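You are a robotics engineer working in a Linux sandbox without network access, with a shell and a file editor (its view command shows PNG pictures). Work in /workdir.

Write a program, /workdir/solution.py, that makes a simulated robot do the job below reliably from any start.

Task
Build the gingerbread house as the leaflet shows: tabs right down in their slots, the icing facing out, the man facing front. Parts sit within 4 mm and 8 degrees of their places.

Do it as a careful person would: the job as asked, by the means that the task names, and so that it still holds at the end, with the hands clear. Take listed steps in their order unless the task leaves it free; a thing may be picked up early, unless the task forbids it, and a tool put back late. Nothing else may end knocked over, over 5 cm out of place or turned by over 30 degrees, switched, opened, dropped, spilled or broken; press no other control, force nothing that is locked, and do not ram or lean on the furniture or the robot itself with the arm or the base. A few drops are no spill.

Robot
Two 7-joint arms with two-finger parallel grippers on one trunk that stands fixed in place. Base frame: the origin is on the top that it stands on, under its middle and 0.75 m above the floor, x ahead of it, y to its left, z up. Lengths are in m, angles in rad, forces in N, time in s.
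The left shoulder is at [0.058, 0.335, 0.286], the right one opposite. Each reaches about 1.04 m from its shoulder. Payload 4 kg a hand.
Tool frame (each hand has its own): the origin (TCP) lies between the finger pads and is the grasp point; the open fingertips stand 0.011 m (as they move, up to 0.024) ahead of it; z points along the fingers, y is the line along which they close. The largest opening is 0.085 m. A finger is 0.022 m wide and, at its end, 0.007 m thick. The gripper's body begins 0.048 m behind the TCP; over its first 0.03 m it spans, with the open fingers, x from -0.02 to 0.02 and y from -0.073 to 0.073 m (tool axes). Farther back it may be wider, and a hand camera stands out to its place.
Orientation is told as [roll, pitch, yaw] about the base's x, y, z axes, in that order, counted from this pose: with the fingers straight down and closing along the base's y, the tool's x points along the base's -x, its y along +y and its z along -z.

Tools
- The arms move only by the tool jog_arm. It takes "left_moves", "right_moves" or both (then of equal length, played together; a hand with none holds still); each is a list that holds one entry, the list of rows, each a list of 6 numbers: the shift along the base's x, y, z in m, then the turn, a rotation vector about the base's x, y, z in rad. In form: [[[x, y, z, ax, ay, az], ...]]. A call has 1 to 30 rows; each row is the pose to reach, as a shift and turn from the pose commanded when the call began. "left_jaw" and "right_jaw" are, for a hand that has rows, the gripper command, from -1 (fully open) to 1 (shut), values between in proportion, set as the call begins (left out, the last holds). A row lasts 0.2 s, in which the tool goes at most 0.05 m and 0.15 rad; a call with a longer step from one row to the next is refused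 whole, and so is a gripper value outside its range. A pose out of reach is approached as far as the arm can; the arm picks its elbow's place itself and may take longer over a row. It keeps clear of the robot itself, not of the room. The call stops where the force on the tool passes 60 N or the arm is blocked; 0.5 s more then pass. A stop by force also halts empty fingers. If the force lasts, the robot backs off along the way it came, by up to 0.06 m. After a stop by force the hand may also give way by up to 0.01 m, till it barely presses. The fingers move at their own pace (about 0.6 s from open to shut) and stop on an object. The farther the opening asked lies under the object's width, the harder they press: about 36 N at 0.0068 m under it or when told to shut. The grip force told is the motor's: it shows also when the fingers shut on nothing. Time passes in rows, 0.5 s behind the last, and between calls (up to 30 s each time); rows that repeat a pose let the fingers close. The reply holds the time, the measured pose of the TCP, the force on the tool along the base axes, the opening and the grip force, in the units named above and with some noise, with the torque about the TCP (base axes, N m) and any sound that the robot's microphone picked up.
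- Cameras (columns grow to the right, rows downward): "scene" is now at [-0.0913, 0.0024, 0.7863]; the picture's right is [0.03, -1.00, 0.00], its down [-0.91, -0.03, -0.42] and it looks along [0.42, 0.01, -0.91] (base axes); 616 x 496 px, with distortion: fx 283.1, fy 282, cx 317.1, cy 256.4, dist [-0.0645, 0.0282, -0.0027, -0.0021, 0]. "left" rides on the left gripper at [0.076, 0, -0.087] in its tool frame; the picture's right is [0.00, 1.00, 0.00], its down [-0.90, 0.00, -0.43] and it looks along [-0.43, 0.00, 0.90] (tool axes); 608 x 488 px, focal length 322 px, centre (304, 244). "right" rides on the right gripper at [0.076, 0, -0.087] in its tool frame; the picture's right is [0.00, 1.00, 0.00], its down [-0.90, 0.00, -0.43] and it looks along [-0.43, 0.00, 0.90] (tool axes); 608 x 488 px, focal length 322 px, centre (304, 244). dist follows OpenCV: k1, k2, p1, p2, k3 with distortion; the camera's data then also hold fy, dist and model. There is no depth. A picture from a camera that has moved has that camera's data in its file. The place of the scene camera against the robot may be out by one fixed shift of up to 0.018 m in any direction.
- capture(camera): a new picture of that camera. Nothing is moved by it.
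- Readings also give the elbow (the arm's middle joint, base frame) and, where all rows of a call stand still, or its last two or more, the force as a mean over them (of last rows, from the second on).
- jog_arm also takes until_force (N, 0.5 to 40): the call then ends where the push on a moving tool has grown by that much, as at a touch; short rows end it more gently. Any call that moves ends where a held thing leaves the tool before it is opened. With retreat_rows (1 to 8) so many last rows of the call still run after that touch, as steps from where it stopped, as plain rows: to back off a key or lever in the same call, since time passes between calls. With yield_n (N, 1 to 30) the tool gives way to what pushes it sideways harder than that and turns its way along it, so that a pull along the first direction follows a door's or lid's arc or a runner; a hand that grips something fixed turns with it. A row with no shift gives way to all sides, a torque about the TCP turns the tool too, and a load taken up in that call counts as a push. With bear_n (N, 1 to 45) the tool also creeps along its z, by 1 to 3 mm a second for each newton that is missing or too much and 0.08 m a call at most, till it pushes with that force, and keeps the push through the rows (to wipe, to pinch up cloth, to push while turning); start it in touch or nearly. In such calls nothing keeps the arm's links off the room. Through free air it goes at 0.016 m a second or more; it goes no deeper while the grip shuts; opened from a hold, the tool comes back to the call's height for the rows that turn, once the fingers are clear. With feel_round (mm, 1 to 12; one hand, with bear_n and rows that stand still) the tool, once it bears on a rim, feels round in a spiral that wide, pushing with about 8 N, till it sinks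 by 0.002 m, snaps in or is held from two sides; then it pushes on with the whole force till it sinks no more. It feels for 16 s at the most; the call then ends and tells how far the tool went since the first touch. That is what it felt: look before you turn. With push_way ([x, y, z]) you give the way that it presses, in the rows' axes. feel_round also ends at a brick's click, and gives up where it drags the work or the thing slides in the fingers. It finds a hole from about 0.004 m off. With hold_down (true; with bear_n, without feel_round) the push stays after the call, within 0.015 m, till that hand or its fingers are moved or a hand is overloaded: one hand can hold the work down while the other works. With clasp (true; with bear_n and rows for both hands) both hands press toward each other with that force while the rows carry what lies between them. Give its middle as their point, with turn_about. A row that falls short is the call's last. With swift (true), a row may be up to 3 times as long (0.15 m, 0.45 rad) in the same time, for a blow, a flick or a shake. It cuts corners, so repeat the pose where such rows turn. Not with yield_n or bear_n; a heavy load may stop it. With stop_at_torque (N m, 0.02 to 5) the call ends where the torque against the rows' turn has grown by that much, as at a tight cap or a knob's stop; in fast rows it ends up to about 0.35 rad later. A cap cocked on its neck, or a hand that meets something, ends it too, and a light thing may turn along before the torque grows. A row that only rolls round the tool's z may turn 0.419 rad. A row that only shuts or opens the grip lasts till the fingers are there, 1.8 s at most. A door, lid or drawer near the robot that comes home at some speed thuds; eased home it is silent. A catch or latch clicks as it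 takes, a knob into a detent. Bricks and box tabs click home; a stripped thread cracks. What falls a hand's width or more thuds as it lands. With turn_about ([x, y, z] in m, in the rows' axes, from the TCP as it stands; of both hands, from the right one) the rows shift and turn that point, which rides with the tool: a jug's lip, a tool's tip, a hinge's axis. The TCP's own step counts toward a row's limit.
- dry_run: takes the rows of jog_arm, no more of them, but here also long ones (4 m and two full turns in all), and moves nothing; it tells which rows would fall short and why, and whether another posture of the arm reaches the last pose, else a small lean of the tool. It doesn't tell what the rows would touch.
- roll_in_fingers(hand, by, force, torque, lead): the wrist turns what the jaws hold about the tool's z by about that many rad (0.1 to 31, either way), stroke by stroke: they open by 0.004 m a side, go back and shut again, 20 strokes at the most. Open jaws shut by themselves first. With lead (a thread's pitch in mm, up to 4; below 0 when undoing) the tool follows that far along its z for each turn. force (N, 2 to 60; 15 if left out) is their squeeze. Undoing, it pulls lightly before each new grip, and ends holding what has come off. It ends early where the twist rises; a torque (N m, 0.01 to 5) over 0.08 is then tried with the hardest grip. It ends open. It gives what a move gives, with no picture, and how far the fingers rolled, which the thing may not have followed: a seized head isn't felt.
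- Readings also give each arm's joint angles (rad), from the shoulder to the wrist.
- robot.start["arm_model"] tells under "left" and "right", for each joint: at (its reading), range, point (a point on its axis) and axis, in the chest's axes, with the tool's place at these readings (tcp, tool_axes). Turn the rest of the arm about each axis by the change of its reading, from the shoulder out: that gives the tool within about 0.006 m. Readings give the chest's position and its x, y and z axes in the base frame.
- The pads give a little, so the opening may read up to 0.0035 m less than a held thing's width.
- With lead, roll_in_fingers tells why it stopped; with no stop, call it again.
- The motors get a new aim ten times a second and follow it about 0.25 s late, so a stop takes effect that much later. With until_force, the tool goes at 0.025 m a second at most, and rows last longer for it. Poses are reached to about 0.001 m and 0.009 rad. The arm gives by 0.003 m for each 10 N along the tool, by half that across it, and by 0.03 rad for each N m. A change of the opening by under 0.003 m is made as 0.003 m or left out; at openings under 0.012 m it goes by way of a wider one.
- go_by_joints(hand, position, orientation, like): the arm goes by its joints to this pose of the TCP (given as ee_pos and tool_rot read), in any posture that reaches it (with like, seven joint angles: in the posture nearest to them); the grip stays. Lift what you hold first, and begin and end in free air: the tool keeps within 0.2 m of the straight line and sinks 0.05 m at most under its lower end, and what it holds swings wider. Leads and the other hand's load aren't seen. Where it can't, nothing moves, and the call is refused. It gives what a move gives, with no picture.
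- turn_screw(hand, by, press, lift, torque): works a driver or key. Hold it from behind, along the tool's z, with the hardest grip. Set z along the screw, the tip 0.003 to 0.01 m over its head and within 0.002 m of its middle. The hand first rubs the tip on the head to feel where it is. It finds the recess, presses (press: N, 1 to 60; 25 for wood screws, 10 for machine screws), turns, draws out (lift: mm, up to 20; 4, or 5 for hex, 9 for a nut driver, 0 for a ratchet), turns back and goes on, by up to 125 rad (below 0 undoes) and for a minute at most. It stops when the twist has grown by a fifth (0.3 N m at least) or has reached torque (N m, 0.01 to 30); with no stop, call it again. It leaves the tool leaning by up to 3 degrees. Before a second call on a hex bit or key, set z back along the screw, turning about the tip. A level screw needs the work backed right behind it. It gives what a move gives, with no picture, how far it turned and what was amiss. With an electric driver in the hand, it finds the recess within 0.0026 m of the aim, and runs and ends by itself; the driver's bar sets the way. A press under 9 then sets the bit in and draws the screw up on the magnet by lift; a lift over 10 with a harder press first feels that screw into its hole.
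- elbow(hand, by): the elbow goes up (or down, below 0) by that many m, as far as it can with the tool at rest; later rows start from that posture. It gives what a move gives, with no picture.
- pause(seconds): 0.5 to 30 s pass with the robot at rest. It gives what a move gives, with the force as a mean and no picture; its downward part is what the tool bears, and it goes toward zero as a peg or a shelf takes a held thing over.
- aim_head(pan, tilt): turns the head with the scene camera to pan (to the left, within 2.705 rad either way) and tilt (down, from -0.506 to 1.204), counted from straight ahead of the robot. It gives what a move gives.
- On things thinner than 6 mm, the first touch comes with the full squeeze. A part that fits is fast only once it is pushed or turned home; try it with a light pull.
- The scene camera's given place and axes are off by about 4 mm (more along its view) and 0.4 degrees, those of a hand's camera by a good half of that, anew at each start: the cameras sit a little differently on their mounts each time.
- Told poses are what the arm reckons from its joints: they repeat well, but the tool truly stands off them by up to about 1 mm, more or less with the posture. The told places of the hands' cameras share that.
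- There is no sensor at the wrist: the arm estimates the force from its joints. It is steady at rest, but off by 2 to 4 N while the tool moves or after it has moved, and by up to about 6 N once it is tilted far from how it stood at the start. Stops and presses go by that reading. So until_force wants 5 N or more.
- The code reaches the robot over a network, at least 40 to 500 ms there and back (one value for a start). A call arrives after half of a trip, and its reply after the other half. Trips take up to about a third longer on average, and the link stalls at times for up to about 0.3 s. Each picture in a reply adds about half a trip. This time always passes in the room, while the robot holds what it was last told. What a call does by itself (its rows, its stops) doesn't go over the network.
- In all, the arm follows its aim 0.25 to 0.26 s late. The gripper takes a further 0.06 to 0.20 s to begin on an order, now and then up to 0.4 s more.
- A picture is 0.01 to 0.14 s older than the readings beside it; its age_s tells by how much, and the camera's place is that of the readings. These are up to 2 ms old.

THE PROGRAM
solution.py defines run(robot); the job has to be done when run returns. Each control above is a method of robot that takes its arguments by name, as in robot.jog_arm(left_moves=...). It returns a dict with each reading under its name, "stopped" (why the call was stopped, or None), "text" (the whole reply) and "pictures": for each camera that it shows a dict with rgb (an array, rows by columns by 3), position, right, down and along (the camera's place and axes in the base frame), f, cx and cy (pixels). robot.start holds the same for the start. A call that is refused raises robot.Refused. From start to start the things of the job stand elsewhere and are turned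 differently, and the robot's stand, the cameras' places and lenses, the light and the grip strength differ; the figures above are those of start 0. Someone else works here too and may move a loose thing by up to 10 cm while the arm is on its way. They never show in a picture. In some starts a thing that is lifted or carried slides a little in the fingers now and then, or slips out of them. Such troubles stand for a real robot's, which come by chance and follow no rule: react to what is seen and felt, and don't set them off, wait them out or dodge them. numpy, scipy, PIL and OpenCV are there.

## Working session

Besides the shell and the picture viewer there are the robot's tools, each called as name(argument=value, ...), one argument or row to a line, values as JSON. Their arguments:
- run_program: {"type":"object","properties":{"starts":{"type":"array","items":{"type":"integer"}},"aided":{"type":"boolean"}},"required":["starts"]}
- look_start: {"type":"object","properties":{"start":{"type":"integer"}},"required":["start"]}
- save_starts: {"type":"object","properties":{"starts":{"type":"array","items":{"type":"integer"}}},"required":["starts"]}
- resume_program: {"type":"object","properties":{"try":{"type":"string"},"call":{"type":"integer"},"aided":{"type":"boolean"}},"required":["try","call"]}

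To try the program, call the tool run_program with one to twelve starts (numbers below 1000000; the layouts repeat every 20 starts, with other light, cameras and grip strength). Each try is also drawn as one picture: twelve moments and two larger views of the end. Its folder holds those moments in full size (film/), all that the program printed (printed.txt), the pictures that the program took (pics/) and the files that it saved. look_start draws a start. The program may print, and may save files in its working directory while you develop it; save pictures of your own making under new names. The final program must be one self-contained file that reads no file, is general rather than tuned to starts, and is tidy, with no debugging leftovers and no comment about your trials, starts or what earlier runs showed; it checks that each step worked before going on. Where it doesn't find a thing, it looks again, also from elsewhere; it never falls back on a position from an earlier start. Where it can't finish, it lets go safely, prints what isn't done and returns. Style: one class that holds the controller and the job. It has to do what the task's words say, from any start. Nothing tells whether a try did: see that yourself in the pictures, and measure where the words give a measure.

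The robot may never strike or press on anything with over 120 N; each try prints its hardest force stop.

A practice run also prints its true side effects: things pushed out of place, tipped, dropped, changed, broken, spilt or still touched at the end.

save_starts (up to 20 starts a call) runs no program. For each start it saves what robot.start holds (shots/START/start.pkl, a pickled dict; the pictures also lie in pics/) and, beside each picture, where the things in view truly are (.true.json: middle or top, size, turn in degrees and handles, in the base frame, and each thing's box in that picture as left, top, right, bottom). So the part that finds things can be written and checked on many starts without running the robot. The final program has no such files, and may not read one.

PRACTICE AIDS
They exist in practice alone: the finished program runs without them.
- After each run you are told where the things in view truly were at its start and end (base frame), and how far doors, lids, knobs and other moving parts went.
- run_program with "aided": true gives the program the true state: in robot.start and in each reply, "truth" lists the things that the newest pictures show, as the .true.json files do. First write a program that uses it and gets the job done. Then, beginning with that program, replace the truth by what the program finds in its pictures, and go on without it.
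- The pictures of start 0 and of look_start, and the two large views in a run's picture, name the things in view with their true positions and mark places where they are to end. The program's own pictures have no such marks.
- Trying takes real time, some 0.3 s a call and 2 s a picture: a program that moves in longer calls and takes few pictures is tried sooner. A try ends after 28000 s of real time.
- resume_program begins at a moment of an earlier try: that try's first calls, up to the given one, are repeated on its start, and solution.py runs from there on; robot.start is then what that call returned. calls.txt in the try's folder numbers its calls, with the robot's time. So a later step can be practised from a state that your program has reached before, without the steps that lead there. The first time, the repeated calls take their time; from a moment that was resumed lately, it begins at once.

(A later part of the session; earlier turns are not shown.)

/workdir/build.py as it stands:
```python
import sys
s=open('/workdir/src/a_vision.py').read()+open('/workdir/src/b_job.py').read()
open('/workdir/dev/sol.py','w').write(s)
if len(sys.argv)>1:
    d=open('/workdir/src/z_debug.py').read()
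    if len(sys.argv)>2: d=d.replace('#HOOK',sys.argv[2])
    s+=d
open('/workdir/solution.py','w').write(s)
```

```bash
cd /workdir; cat src/z_debug.py; cat dev/hook8.py; cat dev/sum.sh dev/seg.sh
```

```text
# ================= practice only =================
import pickle, time, traceback
np.set_printoptions(precision=2, suppress=True, linewidth=200)
_fit = fit
_B = None
_out = open('detail.txt', 'w')
_print = print
def note(*a): _print(*a, file=_out); _out.flush()
def print(*a): _print(*a); note('!!!', *a)
def _six(T): return np.r_[T[:3, 3] * 1000, rotvec(T) / DEG]
def _snap(t): return dict(name=t.name, pose=t.pose.copy(), size=np.r_[t.shape.low, t.shape.high])
def fit(views, things, loose, anchors=(), **kw):
    before = [t.pose for t, _, _ in loose]; cams = [v.camera for v in views]; snap0 = [_snap(t) for t in things]
    _fit(views, things, loose, anchors, **kw)
    _B.fits.append(dict(views=[v.index for v in views], cams0=cams, cams=[v.camera for v in views], things0=snap0, things=[_snap(t) for t in things],
        loose=[([i for i, o in enumerate(things) if o is t], f, s) for t, f, s in loose], kw={k: v for k, v in kw.items() if k != 'mounts'}, anchors=len(anchors)))
    for (t, f, s), b in zip(loose, before):
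        at = _six(inverse(_B.site) @ t.pose) if _B.site is not None else _six(t.pose)
        off = _six(inverse(t.end) @ t.pose) if getattr(t, 'end', None) is not None else ''
        note('  fit', len(_B.fits) - 1, [v.index for v in views] if len(views) < 4 else len(views), t.name, 'm %.2f/%d' % (t.match, t.hits), 'moved', _six(inverse(b) @ t.pose), *(('off', off) if len(off) and np.abs(off[:3]).max() < 40 else ('at', at)))
    if not loose: note('  cams', len(_B.fits) - 1, 'g %.2f' % anchors[0].match, *[_six(inverse(v.tool) @ v.camera @ inverse(c) @ v.tool) for v, c in zip(views, cams)])
_row_shift = row_shift
def row_shift(a, b):
    s = _row_shift(a, b); note('  rows', s, round(float(a.sum())), round(float(b.sum()))); return s
class Spy:
    def __init__(s, robot): s.r = robot; s.n = 0; s.start = robot.start; s.Refused = robot.Refused; s.last = dict(robot.start); s.limit = 1300; s.before = None
    def __getattr__(s, name):
        def call(**kw):
            s.n += 1
            if s.n > s.limit: raise KeyboardInterrupt('too many calls')
            if s.before: kw = s.before(name, kw) or kw
            rep = getattr(s.r, name)(**kw); s.rep = rep
            if name not in ('capture', 'dry_run'):
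                s.last = rep
                h = 'right' if 'right_moves' in kw and 'left_moves' not in kw else 'left'
                p = np.array(rep[h + '_ee_pos']); p = apply(inverse(_B.site), p) if _B.site is not None else p
                extra = [l[:200] for l in rep['text'].split('\n') if l and not l.startswith(('left_', 'right_', 't:', 'chest', 'head pan', 'left joints', 'right joints'))]
                n = len((kw.get('left_moves') or kw.get('right_moves') or [[]])[0])
                note(s.n, rep['t'], name[:3], n, h[0] + 'U' * ('until_force' in kw), np.round(p * 1000, 1), 'F', rep[h + '_ft_force'], 'w', rep[h + '_gripper_width'], rep[h + '_grasp_force'], (rep['stopped'] or '')[:90], *[e for e in extra if e[:30] not in (rep['stopped'] or '')],
                      *(('jL', np.round(rep['left_joint angles'], 1), 'jR', np.round(rep['right_joint angles'], 1)) if n > 9 or n == 0 else ()))
            return rep
        return call
class Debug(HouseBuilder):
    def look(self, camera):
        v = super().look(camera); rep = self.robot.rep; v.index = len(self.log)
        pic = dict(rep['pictures'][camera])
        self.log.append(dict(tag=self.tag, cam=camera, pic=pic, state={k: x for k, x in self.robot.last.items() if k not in ('pictures', 'arm_model')}, truth=rep.get('truth'), mount=self.mounts.get(camera), call=self.robot.n))
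        self.truth = rep.get('truth') or getattr(self, 'truth', None)
        return v
    def search(self, views, part, *a, **k):
        t = time.time(); p = super().search(views, part, *a, **k); note('search', part.name, p, round(time.time() - t, 2)); return p
    def truths(self, part):
        for t in self.truth or []:
            if part.name in t['name'] and part.pose is not None:
                d = np.array(t['centre']) - apply(part.pose, (part.shape.low + part.shape.high) / 2)
                if np.linalg.norm(d) < .05: return ('TRUE', d @ self.site[:3, :3] * 1000, t.get('yaw'), t.get('tilt'))
        return ('TRUE?', [(np.round(apply(inverse(self.site), t['centre']) * 1000), t.get('tilt')) for t in self.truth or [] if part.name in t['name']])
    def pin_down(self, views, part, seeds, size):
        t = time.time(); self.hunts.append(dict(views=[v.index for v in views], cams=[v.camera for v in views], things=[_snap(o) for o in self.things(part)], name=part.name, origin=part.origin, end=part.end, site=self.site, seeds=seeds, size=size))
        super().pin_down(views, part, seeds, size)
        note('PIN', len(self.hunts) - 1, part.name, 'm %.2f/%d' % (part.match, part.hits), part.pose is not None and (np.round(apply(inverse(self.site) @ part.pose, part.shape.middle) * 1000), 'up', part.pose[2, :3]), *self.truths(part), round(time.time() - t, 1))
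    def plan_by_edges(self, part):
        o = super().plan_by_edges(part)
        if any(part is p for p in self.held.values()): return o
        note('NOEDGES') if o is None else note('EDGES', part.name, o.hand, o.hold.frame[:3, 3] * 1000, 'offers', o.offers, 'gap %.1f cost %.1f' % (o.gap * 1000, o.cost)); return o
    def drag(self, part):
        note('DRAG', part.name); super().drag(part)
    def examine(self, views, part):
        out = super().examine(views, part)
        if len(views) > 2: note('REVIEW', part.name, '%.1f %.1f' % (out[0] * 1000, out[1]), 'm %.2f/%d' % (part.match, part.hits), *self.truths(part))
        return out
    def move(self, paths, opening=None, **terms):
        touch = bool(terms); part = self.held['left']; n = len(paths.get('left', ()))
        if part and n > 7 and not touch and self.drops.get(id(part)) and self.luck.random() < (1 if self.faces_front(part.end) else .6):
            self.drops[id(part)] -= 1; k = int(self.luck.integers(1, n)); note('!!! FORCED DROP', part.name, k, n)
            cut = lambda a, b: {h: (p + [p[-1]] * 99)[a:b] for h, p in paths.items()}
            if super().move(cut(0, k)): super().move(cut(k, k + 3), part.hold.width + .012)
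            self.set_fingers('left', part.hold.width + .012, 3); self.set_fingers('left', part.hold.width - part.hold.under)
            return False
        return super().move(paths, opening, **terms)
    def plan(self, part, *a, **k):
        out = super().plan(part, *a, **k); note('NOPLAN', part.name) if out is None else note('plan', part.name, _six(out.grip @ DOWN), 'gaps', np.array(out.gaps) * 1000); return out
    def install(self, part):
        self.tag = part.name; note('=====', part.name, 'call', self.robot.n)
        if self.luck.random() < self.drop_rate.get(part.name, self.drop_rate.get('*', 0)): self.drops[id(part)] = 1
        return super().install(part)
    def pinch(self, hand, hold):
        self.tries = []; out = super().pinch(hand, hold); note('GRIP', self.tag, hand, ' '.join('%.1f/%.1f' % t for t in self.tries[::2])); self.tries = []; return out
    tries = []
    def set_fingers(self, hand, opening, rows=1):
        super().set_fingers(hand, opening, rows); self.tries = self.tries + [(self.opening[hand] * 1000, self.squeeze[hand])]
    def let_go(self, part):
        note('SEATED', part.name, _six(inverse(part.end) @ part.pose)); super().let_go(part)
    def inspect(self, part):
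        out = super().inspect(part); note('INSPECT', part.name, '%.1f %.1f' % (out[0] * 1000, out[1]), 'm %.2f/%d' % (part.match, part.hits))
        for t in self.truth or []:
            mid = apply(part.end, (part.shape.low + part.shape.high) / 2)
            if part.name in t['name'] and np.linalg.norm(np.array(t['centre']) - mid) < 0.04:
                note('  TRUTH', t['name'], (np.array(t['centre']) - mid) @ self.site[:3, :3] * 1000, t.get('yaw'), t.get('tilt'), t.get('foot_top_z'))
        return out
def run(robot):
    global _B
    _B = Debug(Spy(robot)); _B.log = []; _B.fits = []; _B.tag = ''; _B.hunts = []; _B.drops = {}; _B.drop_rate = {}; _B.luck = np.random.default_rng(int(robot.start['pictures']['scene']['rgb'].sum()))
    #HOOK
    try:
        _B.work()
    except BaseException:
        note(traceback.format_exc()); _print(traceback.format_exc()[-300:])
    _print('calls', _B.robot.n, 't', _B.robot.last['t'], 'site', _B.site is not None and _six(_B.site))
    pickle.dump(_B.log, open('log.pkl', 'wb')); pickle.dump(dict(hunts=_B.hunts, fits=_B.fits, site=_B.site, mounts=_B.mounts), open('fits.pkl', 'wb'))
def exp():
    B = _B; B.survey(); B.drop_rate = {'*': 1}
    def pick(k):
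        name, goal = STEPS[k]
        part = min([p for p in B.parts if p.name == name and p.goal is None], key=lambda p: B.effort(p, B.site @ goal)); part.goal = goal
        return part
    for k in (int(B.luck.integers(0, 2)), int(B.luck.integers(2, 4)), int(B.luck.integers(7, 9)), int(B.luck.integers(9, 12))):
        part = pick(k); n0 = B.robot.n
        if B.install(part): print('ok', part.name, B.robot.n - n0)
        else: print('FAILED', part.name); B.wind_up()
_B.build = exp
#!/bin/bash
# sum.sh runglob [pattern]
for r in runs/$1; do echo "## $r"; grep -h -E "${2:-^(PIN|EDGES|GRIP|INSPECT|REVIEW|!!!|=====)}" $r/detail.txt | sed -E "s/array//g; s/  +/ /g; s/\[ /[/g; s/a move through free air did not arrive/STOP/; s/\. /. /g; s/'up', //" | cut -c1-${3:-150}; done
#!/bin/bash
# seg.sh run fromcall tocall [width] [grep -v pattern]
awk -v a=$2 -v b=$3 '/^[0-9]+ /{n=$1} n>=a&&n<=b' runs/$1/detail.txt | grep -v -E "${5:-^  cams|^  rows|^plan}" | sed -E 's/ jL.*//; s/; the commanded.*//; s/  +/ /g; s/\[ /[/g; s/^([0-9]+) [0-9.]+ jog/\1/' | cut -c1-${4:-130}
```

```bash
cd /workdir; for s in 190 191 192 193 194 196 198; do echo "## $s"; awk '/^=====/{n++} n==1' runs/026_start$s/detail.txt | grep -E "^(PIN|EDGES|GRIP|!!!|DRAG|NOEDGES|INSPECT)" | sed -E "s/array//g; s/  +/ /g; s/\[ /[/g; s/'up', //" | cut -c1-150 | head -16; done
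```

```text
## 190
GRIP door gable left 8.1/2.5 8.1/0.9 8.1/0.7 8.1/0.4 8.1/0.1 7.7/4.5
!!! FORCED DROP door gable 3 8
!!! door gable: it has slipped out of the fingers
PIN 0 door gable m 0.72/828 (([-163., -90., 21.]), ([0.03, 0.94, 0.35])) TRUE? [] 97.8
PIN 1 door gable m 0.72/828 (([-163., -90., 21.]), ([0.03, 0.94, 0.35])) TRUE? [] 40.2
NOEDGES
DRAG door gable
PIN 2 door gable m 0.63/697 (([-163., -92., 2.]), ([0.04, 1. , -0.01])) TRUE? [] 85.8
PIN 3 door gable m 0.63/697 (([-163., -92., 2.]), ([0.04, 1. , -0.01])) TRUE? [] 79.7
EDGES door gable right [0. 0. -4.5] offers True gap 3.5 cost 2.9
GRIP door gable right 58.9/2.3 58.9/2.7 59.2/1.8 58.9/2.4 58.9/2.9 58.9/2.2 58.9/2.7 59.2/1.8 58.9/2.3 58.9/3.0
!!! door gable: it has slipped out of the fingers
PIN 4 door gable m 0.59/660 (([-158., -97., 2.]), ([0.04, 1. , -0.01])) TRUE? [] 46.3
PIN 5 door gable m 0.59/660 (([-158., -97., 2.]), ([0.04, 1. , -0.01])) TRUE? [] 64.6
EDGES door gable right [0. 0. -4.5] offers True gap 3.7 cost 2.9
GRIP door gable right 59.2/2.0 58.9/2.7 58.9/2.8 58.9/3.0 59.2/1.2 59.2/2.1 58.9/3.0 58.9/3.2
## 191
GRIP window gable left 8.0/0.1 7.6/4.4
!!! FORCED DROP window gable 1 28
!!! window gable: it has slipped out of the fingers
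PIN 0 window gable m 0.79/824 (([-239., 90., 51.]), ([-0., 0., 1.])) TRUE? [] 84.8
PIN 1 window gable m 0.83/1491 (([-239., 90., 52.]), ([-0., -0., 1.])) TRUE? [] 116.2
GRIP window gable left 8.0/2.0 8.0/1.3 8.0/0.7 7.6/3.7
INSPECT window gable 0.6 0.3 m 0.61/278
!!! ok window gable 51
## 192
GRIP door gable left 8.0/0.8 8.0/0.0 8.0/0.1 8.0/3.5
!!! FORCED DROP door gable 6 8
!!! door gable: a move through free air did not arrive
INSPECT door gable 0.6 0.5 m 0.80/393
!!! ok door gable 47
## 193
GRIP window gable left 8.1/1.5 8.1/0.6 8.1/0.4 7.8/4.9
!!! FORCED DROP window gable 20 28
!!! window gable: a move through free air did not arrive
INSPECT window gable 0.6 0.3 m 0.70/312
!!! ok window gable 34
## 194
GRIP window gable left 7.9/0.4 7.7/5.8
!!! FORCED DROP window gable 6 28
!!! window gable: it has slipped out of the fingers
PIN 0 window gable m 0.77/1227 (([-126., 31., 4.]), ([0.1 , 0.98, 0.16])) TRUE? [] 90.4
PIN 1 window gable m 0.77/1227 (([-126., 31., 4.]), ([0.1 , 0.98, 0.16])) TRUE? [] 104.9
EDGES window gable right [0. 0. -4.5] offers True gap 4.3 cost 2.8
GRIP window gable right 59.2/2.6 58.7/2.9 58.7/3.6 58.7/1.4 58.7/3.1 58.7/3.5
!!! window gable: it has slipped out of the fingers
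PIN 2 window gable m 0.19/97 False TRUE? [] 93.8
PIN 3 window gable m 0.82/939 (([-234., 109., 0.]), ([-0.24, 0.96, 0.16])) TRUE? [] 78.5
EDGES window gable right [0. 0. 125.5] offers False gap 16.6 cost 7.5
GRIP window gable right 24.9/34.9
!!! window gable: it has slipped out of the fingers
PIN 4 window gable m 0.17/86 False TRUE? [] 24.0
PIN 5 window gable m 0.82/945 (([-235., 111., -1.]), ([-0.23, 0.96, 0.16])) TRUE? [] 40.3
EDGES window gable left [0. 0. 125.5] offers False gap 14.4 cost 9.5
## 196
GRIP door gable left 7.6/5.0
!!! FORCED DROP door gable 2 8
!!! door gable: it has slipped out of the fingers
PIN 0 door gable m 0.78/1296 (([-175., -32., 57.]), ([-0.38, -0. , 0.92])) TRUE? [] 81.2
PIN 1 door gable m 0.78/1426 (([-175., -32., 57.]), ([-0.38, -0. , 0.93])) TRUE? [] 68.3
GRIP door gable left 7.9/1.3 7.9/0.3 7.9/0.3 7.9/0.0 7.6/4.2
INSPECT door gable 0.6 0.6 m 0.79/548
!!! ok door gable 52
## 198
GRIP window gable left 7.6/3.6
!!! FORCED DROP window gable 24 28
!!! window gable: it has slipped out of the fingers
PIN 0 window gable m 0.08/45 False TRUE? [] 100.1
PIN 1 window gable m 0.63/1090 (([-24., 75., 65.]), ([0., -0., 1.])) TRUE? [] 44.8
GRIP window gable left 7.6/4.2
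INSPECT window gable 0.5 0.2 m 0.63/277
!!! ok window gable 44
```

```bash
cd /workdir; grep -n -A22 "^def kit" src/a_vision.py | cut -c1-200; grep -n -B1 -A14 "^def fingertip" src/a_vision.py
```

```text
202:def kit():
203-    gable = mirrored([(29.6, 0), (29.6, 9.6), (54.5, 9.6), (54.5, 39.5), (73.3, 55), (68.5, 60.5),
204-                      (61.7, 54.7), (13, 112.7), (13, 126.5), (8.7, 126.5), (8.7, 115)])
205-    trim = [(48, 13), (48, 61.5), (0, 110), (-48, 61.5), (-48, 13)]
206-    doorway = [(16, 12)] + arc(0, 39, 16, 0, 180, 8) + [(-16, 12)]
207-    scallops = [arc(x, z, 12, 180, 360, 5)[:5 if x == 60 else 6]
208-                for x in range(-60, 61, 24) for z in (23, 45, 67)]
209-    tiles = [(-60, 67, GREEN), (-12, 67, RED), (36, 67, YELLOW),
210-             (-36, 45, YELLOW), (12, 45, GREEN), (60, 45, RED),
211-             (-60, 23, RED), (-12, 23, YELLOW), (36, 23, GREEN)]
212-    fir = mirrored([(8.7, 0), (8.7, 9.6), (11.3, 9.6), (11.3, 18.3), (25.3, 18.3), (13, 40.5),
213-                    (19.5, 40.5), (7.5, 60.5), (12.5, 60.5), (0, 84)])
214-    garland = [(-19, 21.2), (19, 21.2), (-10, 33.2), (12, 42.4), (-6.5, 52.7), (5.5, 63.4), (0, 73.2)]
215-    slots = [oblong(0, v, 60.8, 8.8) for v in (-28, 72)]
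216-    slots += [oblong(u, 22, 8.8, 50.8) for u in (-51, 51)]
217-    slots += [oblong(u, v, 18.8, 8.8) for u, v in ((-92, -68), (92, -68), (-36, -78))]
218-    slots += [arc(u, 30, 2.7, pieces=40) for u in (-103, 103)]
219-    border = [[(-105, v), (105, v)] for v in (-95, 95)] + [[(u, -80), (u, 80)] for u in (-120, 120)]
220-    return {
221-        "ground": plate(mirrored([(115, -100), (125, -90), (125, 90), (115, 100)]), border,
222-                        [(u, v, 7, 2, PALE) for u, v in ((12, -46), (16, -63), (12, -80))],
223-                        slots, thickness=12, step=4.0, inset=13),
224-        "door gable": plate(gable, [trim, doorway], [(0, 78.5, 7.3, 3, RED)]),
263-
264:def fingertip(opening):
265-    """How far the fingertips stand ahead of the TCP."""
266-    return 0.0245 - 0.0135 * (opening / FULL_OPENING) ** 2
267-
268-
269-def hand_boxes(opening):
270-    """Points of boxes that cover a hand, in its tool frame: first the fingers', last the wrist's."""
271-    gap, tip = opening / 2 / MM, fingertip(opening) / MM
272-    finger = [(11, gap, gap + 7, tip - 38, tip), (11, gap, gap + 14, tip - 40, tip - 5),
273-              (15, gap, gap + 31, tip - 54, tip - 38), (20, gap * 0.8, 55 + gap / 2, -55, tip - 54)]
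274-    boxes = [((-x, x), (side * y0, side * y1), (z0, z1))
275-             for x, y0, y1, z0, z1 in finger for side in (-1, 1)]
276-    boxes += [((-20, 20), (-72, 72), (-85, -48)), ((-40, 40), (-43, 43), (-200, -70)),
277-              ((-58, -38), (-18, 18), (-125, -78)), ((40, 102), (-20, 20), (-125, -72)),
278-              ((40, 90), (-48, 48), (-175, -148)), ((-48, 48), (-48, 48), (-340, -200))]
```

```bash
cd /workdir; grep -n -E "^(GRIP|EDGES|!!!)" runs/026_start190/detail.txt | head -8 | cut -c1-60; awk '/^GRIP door gable right/{c++} c==1' runs/026_start190/detail.txt | head -12 | sed -E 's/ jL.*//; s/  +/ /g' | cut -c1-230; echo; awk '/^GRIP window gable right/{c++} c==1' runs/026_start194/detail.txt | head -8 | sed -E 's/ jL.*//; s/  +/ /g' | cut -c1-230;  echo; awk '/^GRIP window gable right/{c++} c==2' runs/026_start194/detail.txt | head -8 | sed -E 's/ jL.*//; s/  +/ /g' | cut -c1-230; for s in 195 197 199; do echo "## $s"; awk '/^=====/{n++} n==1' runs/026_start$s/detail.txt | grep -E "^(PIN|EDGES|GRIP|!!!|DRAG|NOEDGES|INSPECT)" | sed -E "s/array//g; s/  +/ /g; s/\[ /[/g; s/'up', //" | cut -c1-130 | head -14; done
```

```text
60:GRIP door gable left 8.1/2.5 8.1/0.9 8.1/0.7 8.1/0.4 8.1/
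62:!!! FORCED DROP door gable 3 8
69:!!! door gable: it has slipped out of the fingers
180:EDGES door gable right [ 0.   0.  -4.5] offers True gap 
208:GRIP door gable right 58.9/2.3 58.9/2.7 59.2/1.8 58.9/2.
213:!!! door gable: it has slipped out of the fingers
268:EDGES door gable right [ 0.   0.  -4.5] offers True gap 
292:GRIP door gable right 59.2/2.0 58.9/2.7 58.9/2.8 58.9/3.
GRIP door gable right 58.9/2.3 58.9/2.7 59.2/1.8 58.9/2.4 58.9/2.9 58.9/2.2 58.9/2.7 59.2/1.8 58.9/2.3 58.9/3.0
108 289.5 jog 4 r [-164.6 -23.7 37.3] F [0.0, 1.3, -2.0] w 0.0589 2.5 
109 291.2 jog 30 r [-147.8 -37.8 63.4] F [-0.9, 0.9, -0.1] w 0.0577 0.0 stopped in row 6 (right hand): the held thing left the tool; the commanded pose is now the
110 292.6 jog 1 r [-147.8 -38. 63.2] F [-1.2, 1.0, -0.6] w 0.0698 0.1 
111 293.8 jog 2 r [-153.8 -44.4 102.3] F [-1.0, 0.4, -1.4] w 0.0698 0.1 
!!! door gable: it has slipped out of the fingers
112 299.7 jog 25 r [-260.2 -500.3 250. ] F [-2.5, 1.8, -0.6] w 0.0853 0.1 
113 303.2 jog 13 l [-70. 49.9 200.2] F [2.9, 0.2, 0.0] w 0.0849 0.1 
115 306.6 jog 10 l [110.3 40.2 200.6] F [1.4, 0.0, 0.1] w 0.0849 0.1 
117 310.6 jog 9 l [270.1 -59.1 169.4] F [1.7, -1.5, 2.1] w 0.0849 0.1 
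119 314.3 jog 11 l [100.1 -10. 200.1] F [2.5, -1.3, 0.4] w 0.0849 0.0 
122 319.1 jog 14 l [ -0.2 40.1 239.9] F [3.3, -0.5, 0.6] w 0.0849 0.2 

GRIP window gable right 59.2/2.6 58.7/2.9 58.7/3.6 58.7/1.4 58.7/3.1 58.7/3.5
70 170.5 jog 4 r [-186.2 69.8 29. ] F [0.4, 0.7, -0.6] w 0.0587 2.6 
71 172.0 jog 22 r [-182.5 64.5 158.6] F [-0.5, 0.8, -0.6] w 0.0576 0.2 stopped in row 4 (right hand): the held thing left the tool; the commanded pose is now the
72 173.2 jog 1 r [-182.5 64.4 158.6] F [-0.4, 0.7, -0.8] w 0.0695 0.0 heard: thud
73 174.5 jog 2 r [-190.6 62.8 197.7] F [0.1, -0.1, -0.9] w 0.0695 0.1 
!!! window gable: it has slipped out of the fingers
74 178.5 jog 15 r [-260.6 -500.1 250.2] F [-0.3, -0.2, -0.8] w 0.0851 0.1 
75 182.0 jog 13 l [-70.8 50.5 199.7] F [-0.9, 1.1, 0.2] w 0.0851 0.0 

GRIP window gable right 24.9/34.9
99 250.5 jog 5 r [-181.4 84.1 27.8] F [0.5, 0.2, 0.1] w 0.026 3.6 stopped in row 1 (right hand): the held thing left the tool; the commanded pose is now the
100 251.7 jog 1 r [-181.3 84.2 27.8] F [0.3, 0.1, 0.4] w 0.0376 0.2 
101 253.0 jog 2 r [-181.8 95.1 66.8] F [-0.3, 0.9, -0.2] w 0.0376 0.0 
!!! window gable: it has slipped out of the fingers
102 257.4 jog 18 r [-260.1 -499.8 250. ] F [-0.4, -0.6, 0.6] w 0.0851 0.1 
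103 260.8 jog 13 l [-70.1 50. 199.5] F [-1.1, 1.1, 0.0] w 0.0851 0.2 
105 264.8 jog 10 l [109.6 39.5 200.6] F [-0.7, -0.2, 0.1] w 0.0851 0.1 
## 195
GRIP window gable left 7.7/4.0
!!! FORCED DROP window gable 2 28
!!! window gable: a move through free air did not arrive
!!! window gable: it has slipped out of the fingers
PIN 0 window gable m 0.65/895 (([-83., 83., 4.]), ([-0., 1., 0.])) TRUE? [] 87.1
PIN 1 window gable m 0.67/1060 (([-83., 83., 4.]), ([-0., 1., 0.])) TRUE? [] 105.6
EDGES window gable right [0. 0. -4.5] offers True gap 14.7 cost 1.9
GRIP window gable right 59.2/2.0 58.9/3.2 58.9/3.2 59.2/1.4 58.9/2.5 58.9/2.8 56.1/25.5
!!! window gable: it has slipped out of the fingers
PIN 2 window gable m 0.62/866 (([-82., 84., 4.]), ([-0. , 1. , 0.01])) TRUE? [] 61.3
PIN 3 window gable m 0.65/1125 (([-82., 83., 4.]), ([0., 1., 0.])) TRUE? [] 93.3
EDGES window gable right [0. 0. -4.5] offers True gap 14.1 cost 7.9
GRIP window gable right 58.9/2.5 58.9/2.3 60.1/0.0 58.9/2.2 58.9/2.9 58.9/3.1 58.9/2.5 58.9/3.2
!!! window gable: it has slipped out of the fingers
## 197
GRIP window gable left 8.1/1.9 8.1/0.5 8.1/0.7 8.1/0.3 7.7/5.9
!!! FORCED DROP window gable 24 28
!!! window gable: it has slipped out of the fingers
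PIN 0 window gable m 0.74/2642 (([-43., 5., 4.]), ([0., -1., 0.])) TRUE? [] 94.5
PIN 1 window gable m 0.74/2640 (([-43., 5., 4.]), ([0., -1., 0.])) TRUE? [] 52.5
EDGES window gable right [0. 0. -4.5] offers True gap 3.9 cost 2.7
GRIP window gable right 58.0/0.3 57.7/2.1 57.7/2.7 57.7/0.1 56.7/2.1 56.7/2.4 56.4/0.3 56.1/2.6 55.5/1.0 55.2/2.1 55.2/3.4
PIN 2 window gable m 0.14/165 False TRUE? [] 23.1
!!! window gable: it has slipped out of the fingers
PIN 3 window gable m 0.41/537 (([7., -124., 1.]), ([-0.06, 0.98, -0.18])) TRUE? [] 75.8
PIN 4 window gable m 0.41/537 (([7., -124., 1.]), ([-0.06, 0.98, -0.18])) TRUE? [] 25.4
EDGES window gable right [0. 0. -4.5] offers True gap 8.9 cost 2.1
GRIP window gable right 58.3/0.0 57.3/0.1 56.4/0.2 56.1/1.7 56.4/0.9 56.1/2.0 56.1/1.4 56.4/1.1 56.1/2.1 56.1/1.4 55.5/1.9 55.5/3.
!!! window gable: it has slipped out of the fingers
## 199
GRIP window gable left 8.0/2.4 8.0/1.0 8.0/0.4 7.7/3.6
!!! FORCED DROP window gable 4 28
!!! window gable: it has slipped out of the fingers
PIN 0 window gable m 0.74/1017 (([-160., 26., 2.]), ([0.16, 0.99, 0.03])) TRUE? [] 85.8
PIN 1 window gable m 0.74/1019 (([-160., 26., 2.]), ([0.16, 0.99, 0.03])) TRUE? [] 98.3
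EDGES window gable right [0. 0. -4.5] offers True gap 10.2 cost 2.3
GRIP window gable right 59.2/1.9 59.2/2.4 59.2/2.6 59.2/2.3 59.2/2.8 59.2/2.0 59.2/2.2 58.8/2.1 58.8/1.9 58.8/2.6
!!! window gable: it has slipped out of the fingers
PIN 2 window gable m 0.26/135 (([-242., 151., 27.]), ([0.31, 0.75, 0.59])) TRUE? [] 91.4
PIN 3 window gable m 0.79/909 (([-239., 114., -1.]), ([-0.14, 0.96, 0.23])) TRUE? [] 83.9
EDGES window gable left [0. 0. 125.5] offers False gap 9.5 cost 7.5
GRIP window gable left 26.2/3.4
!!! window gable: it has slipped out of the fingers
PIN 4 window gable m 0.26/202 (([-214., 126., 11.]), ([0.15, 0.91, -0.39])) TRUE? [] 21.7
```

```bash
cd /workdir; cp src/b_job.py dev/b_job_026.py; python3 build.py; wc -l solution.py; python3 -c "import solution"; tail -3 solution.py
```

```text
1552 solution.py

def run(robot):
    HouseBuilder(robot).work()
```

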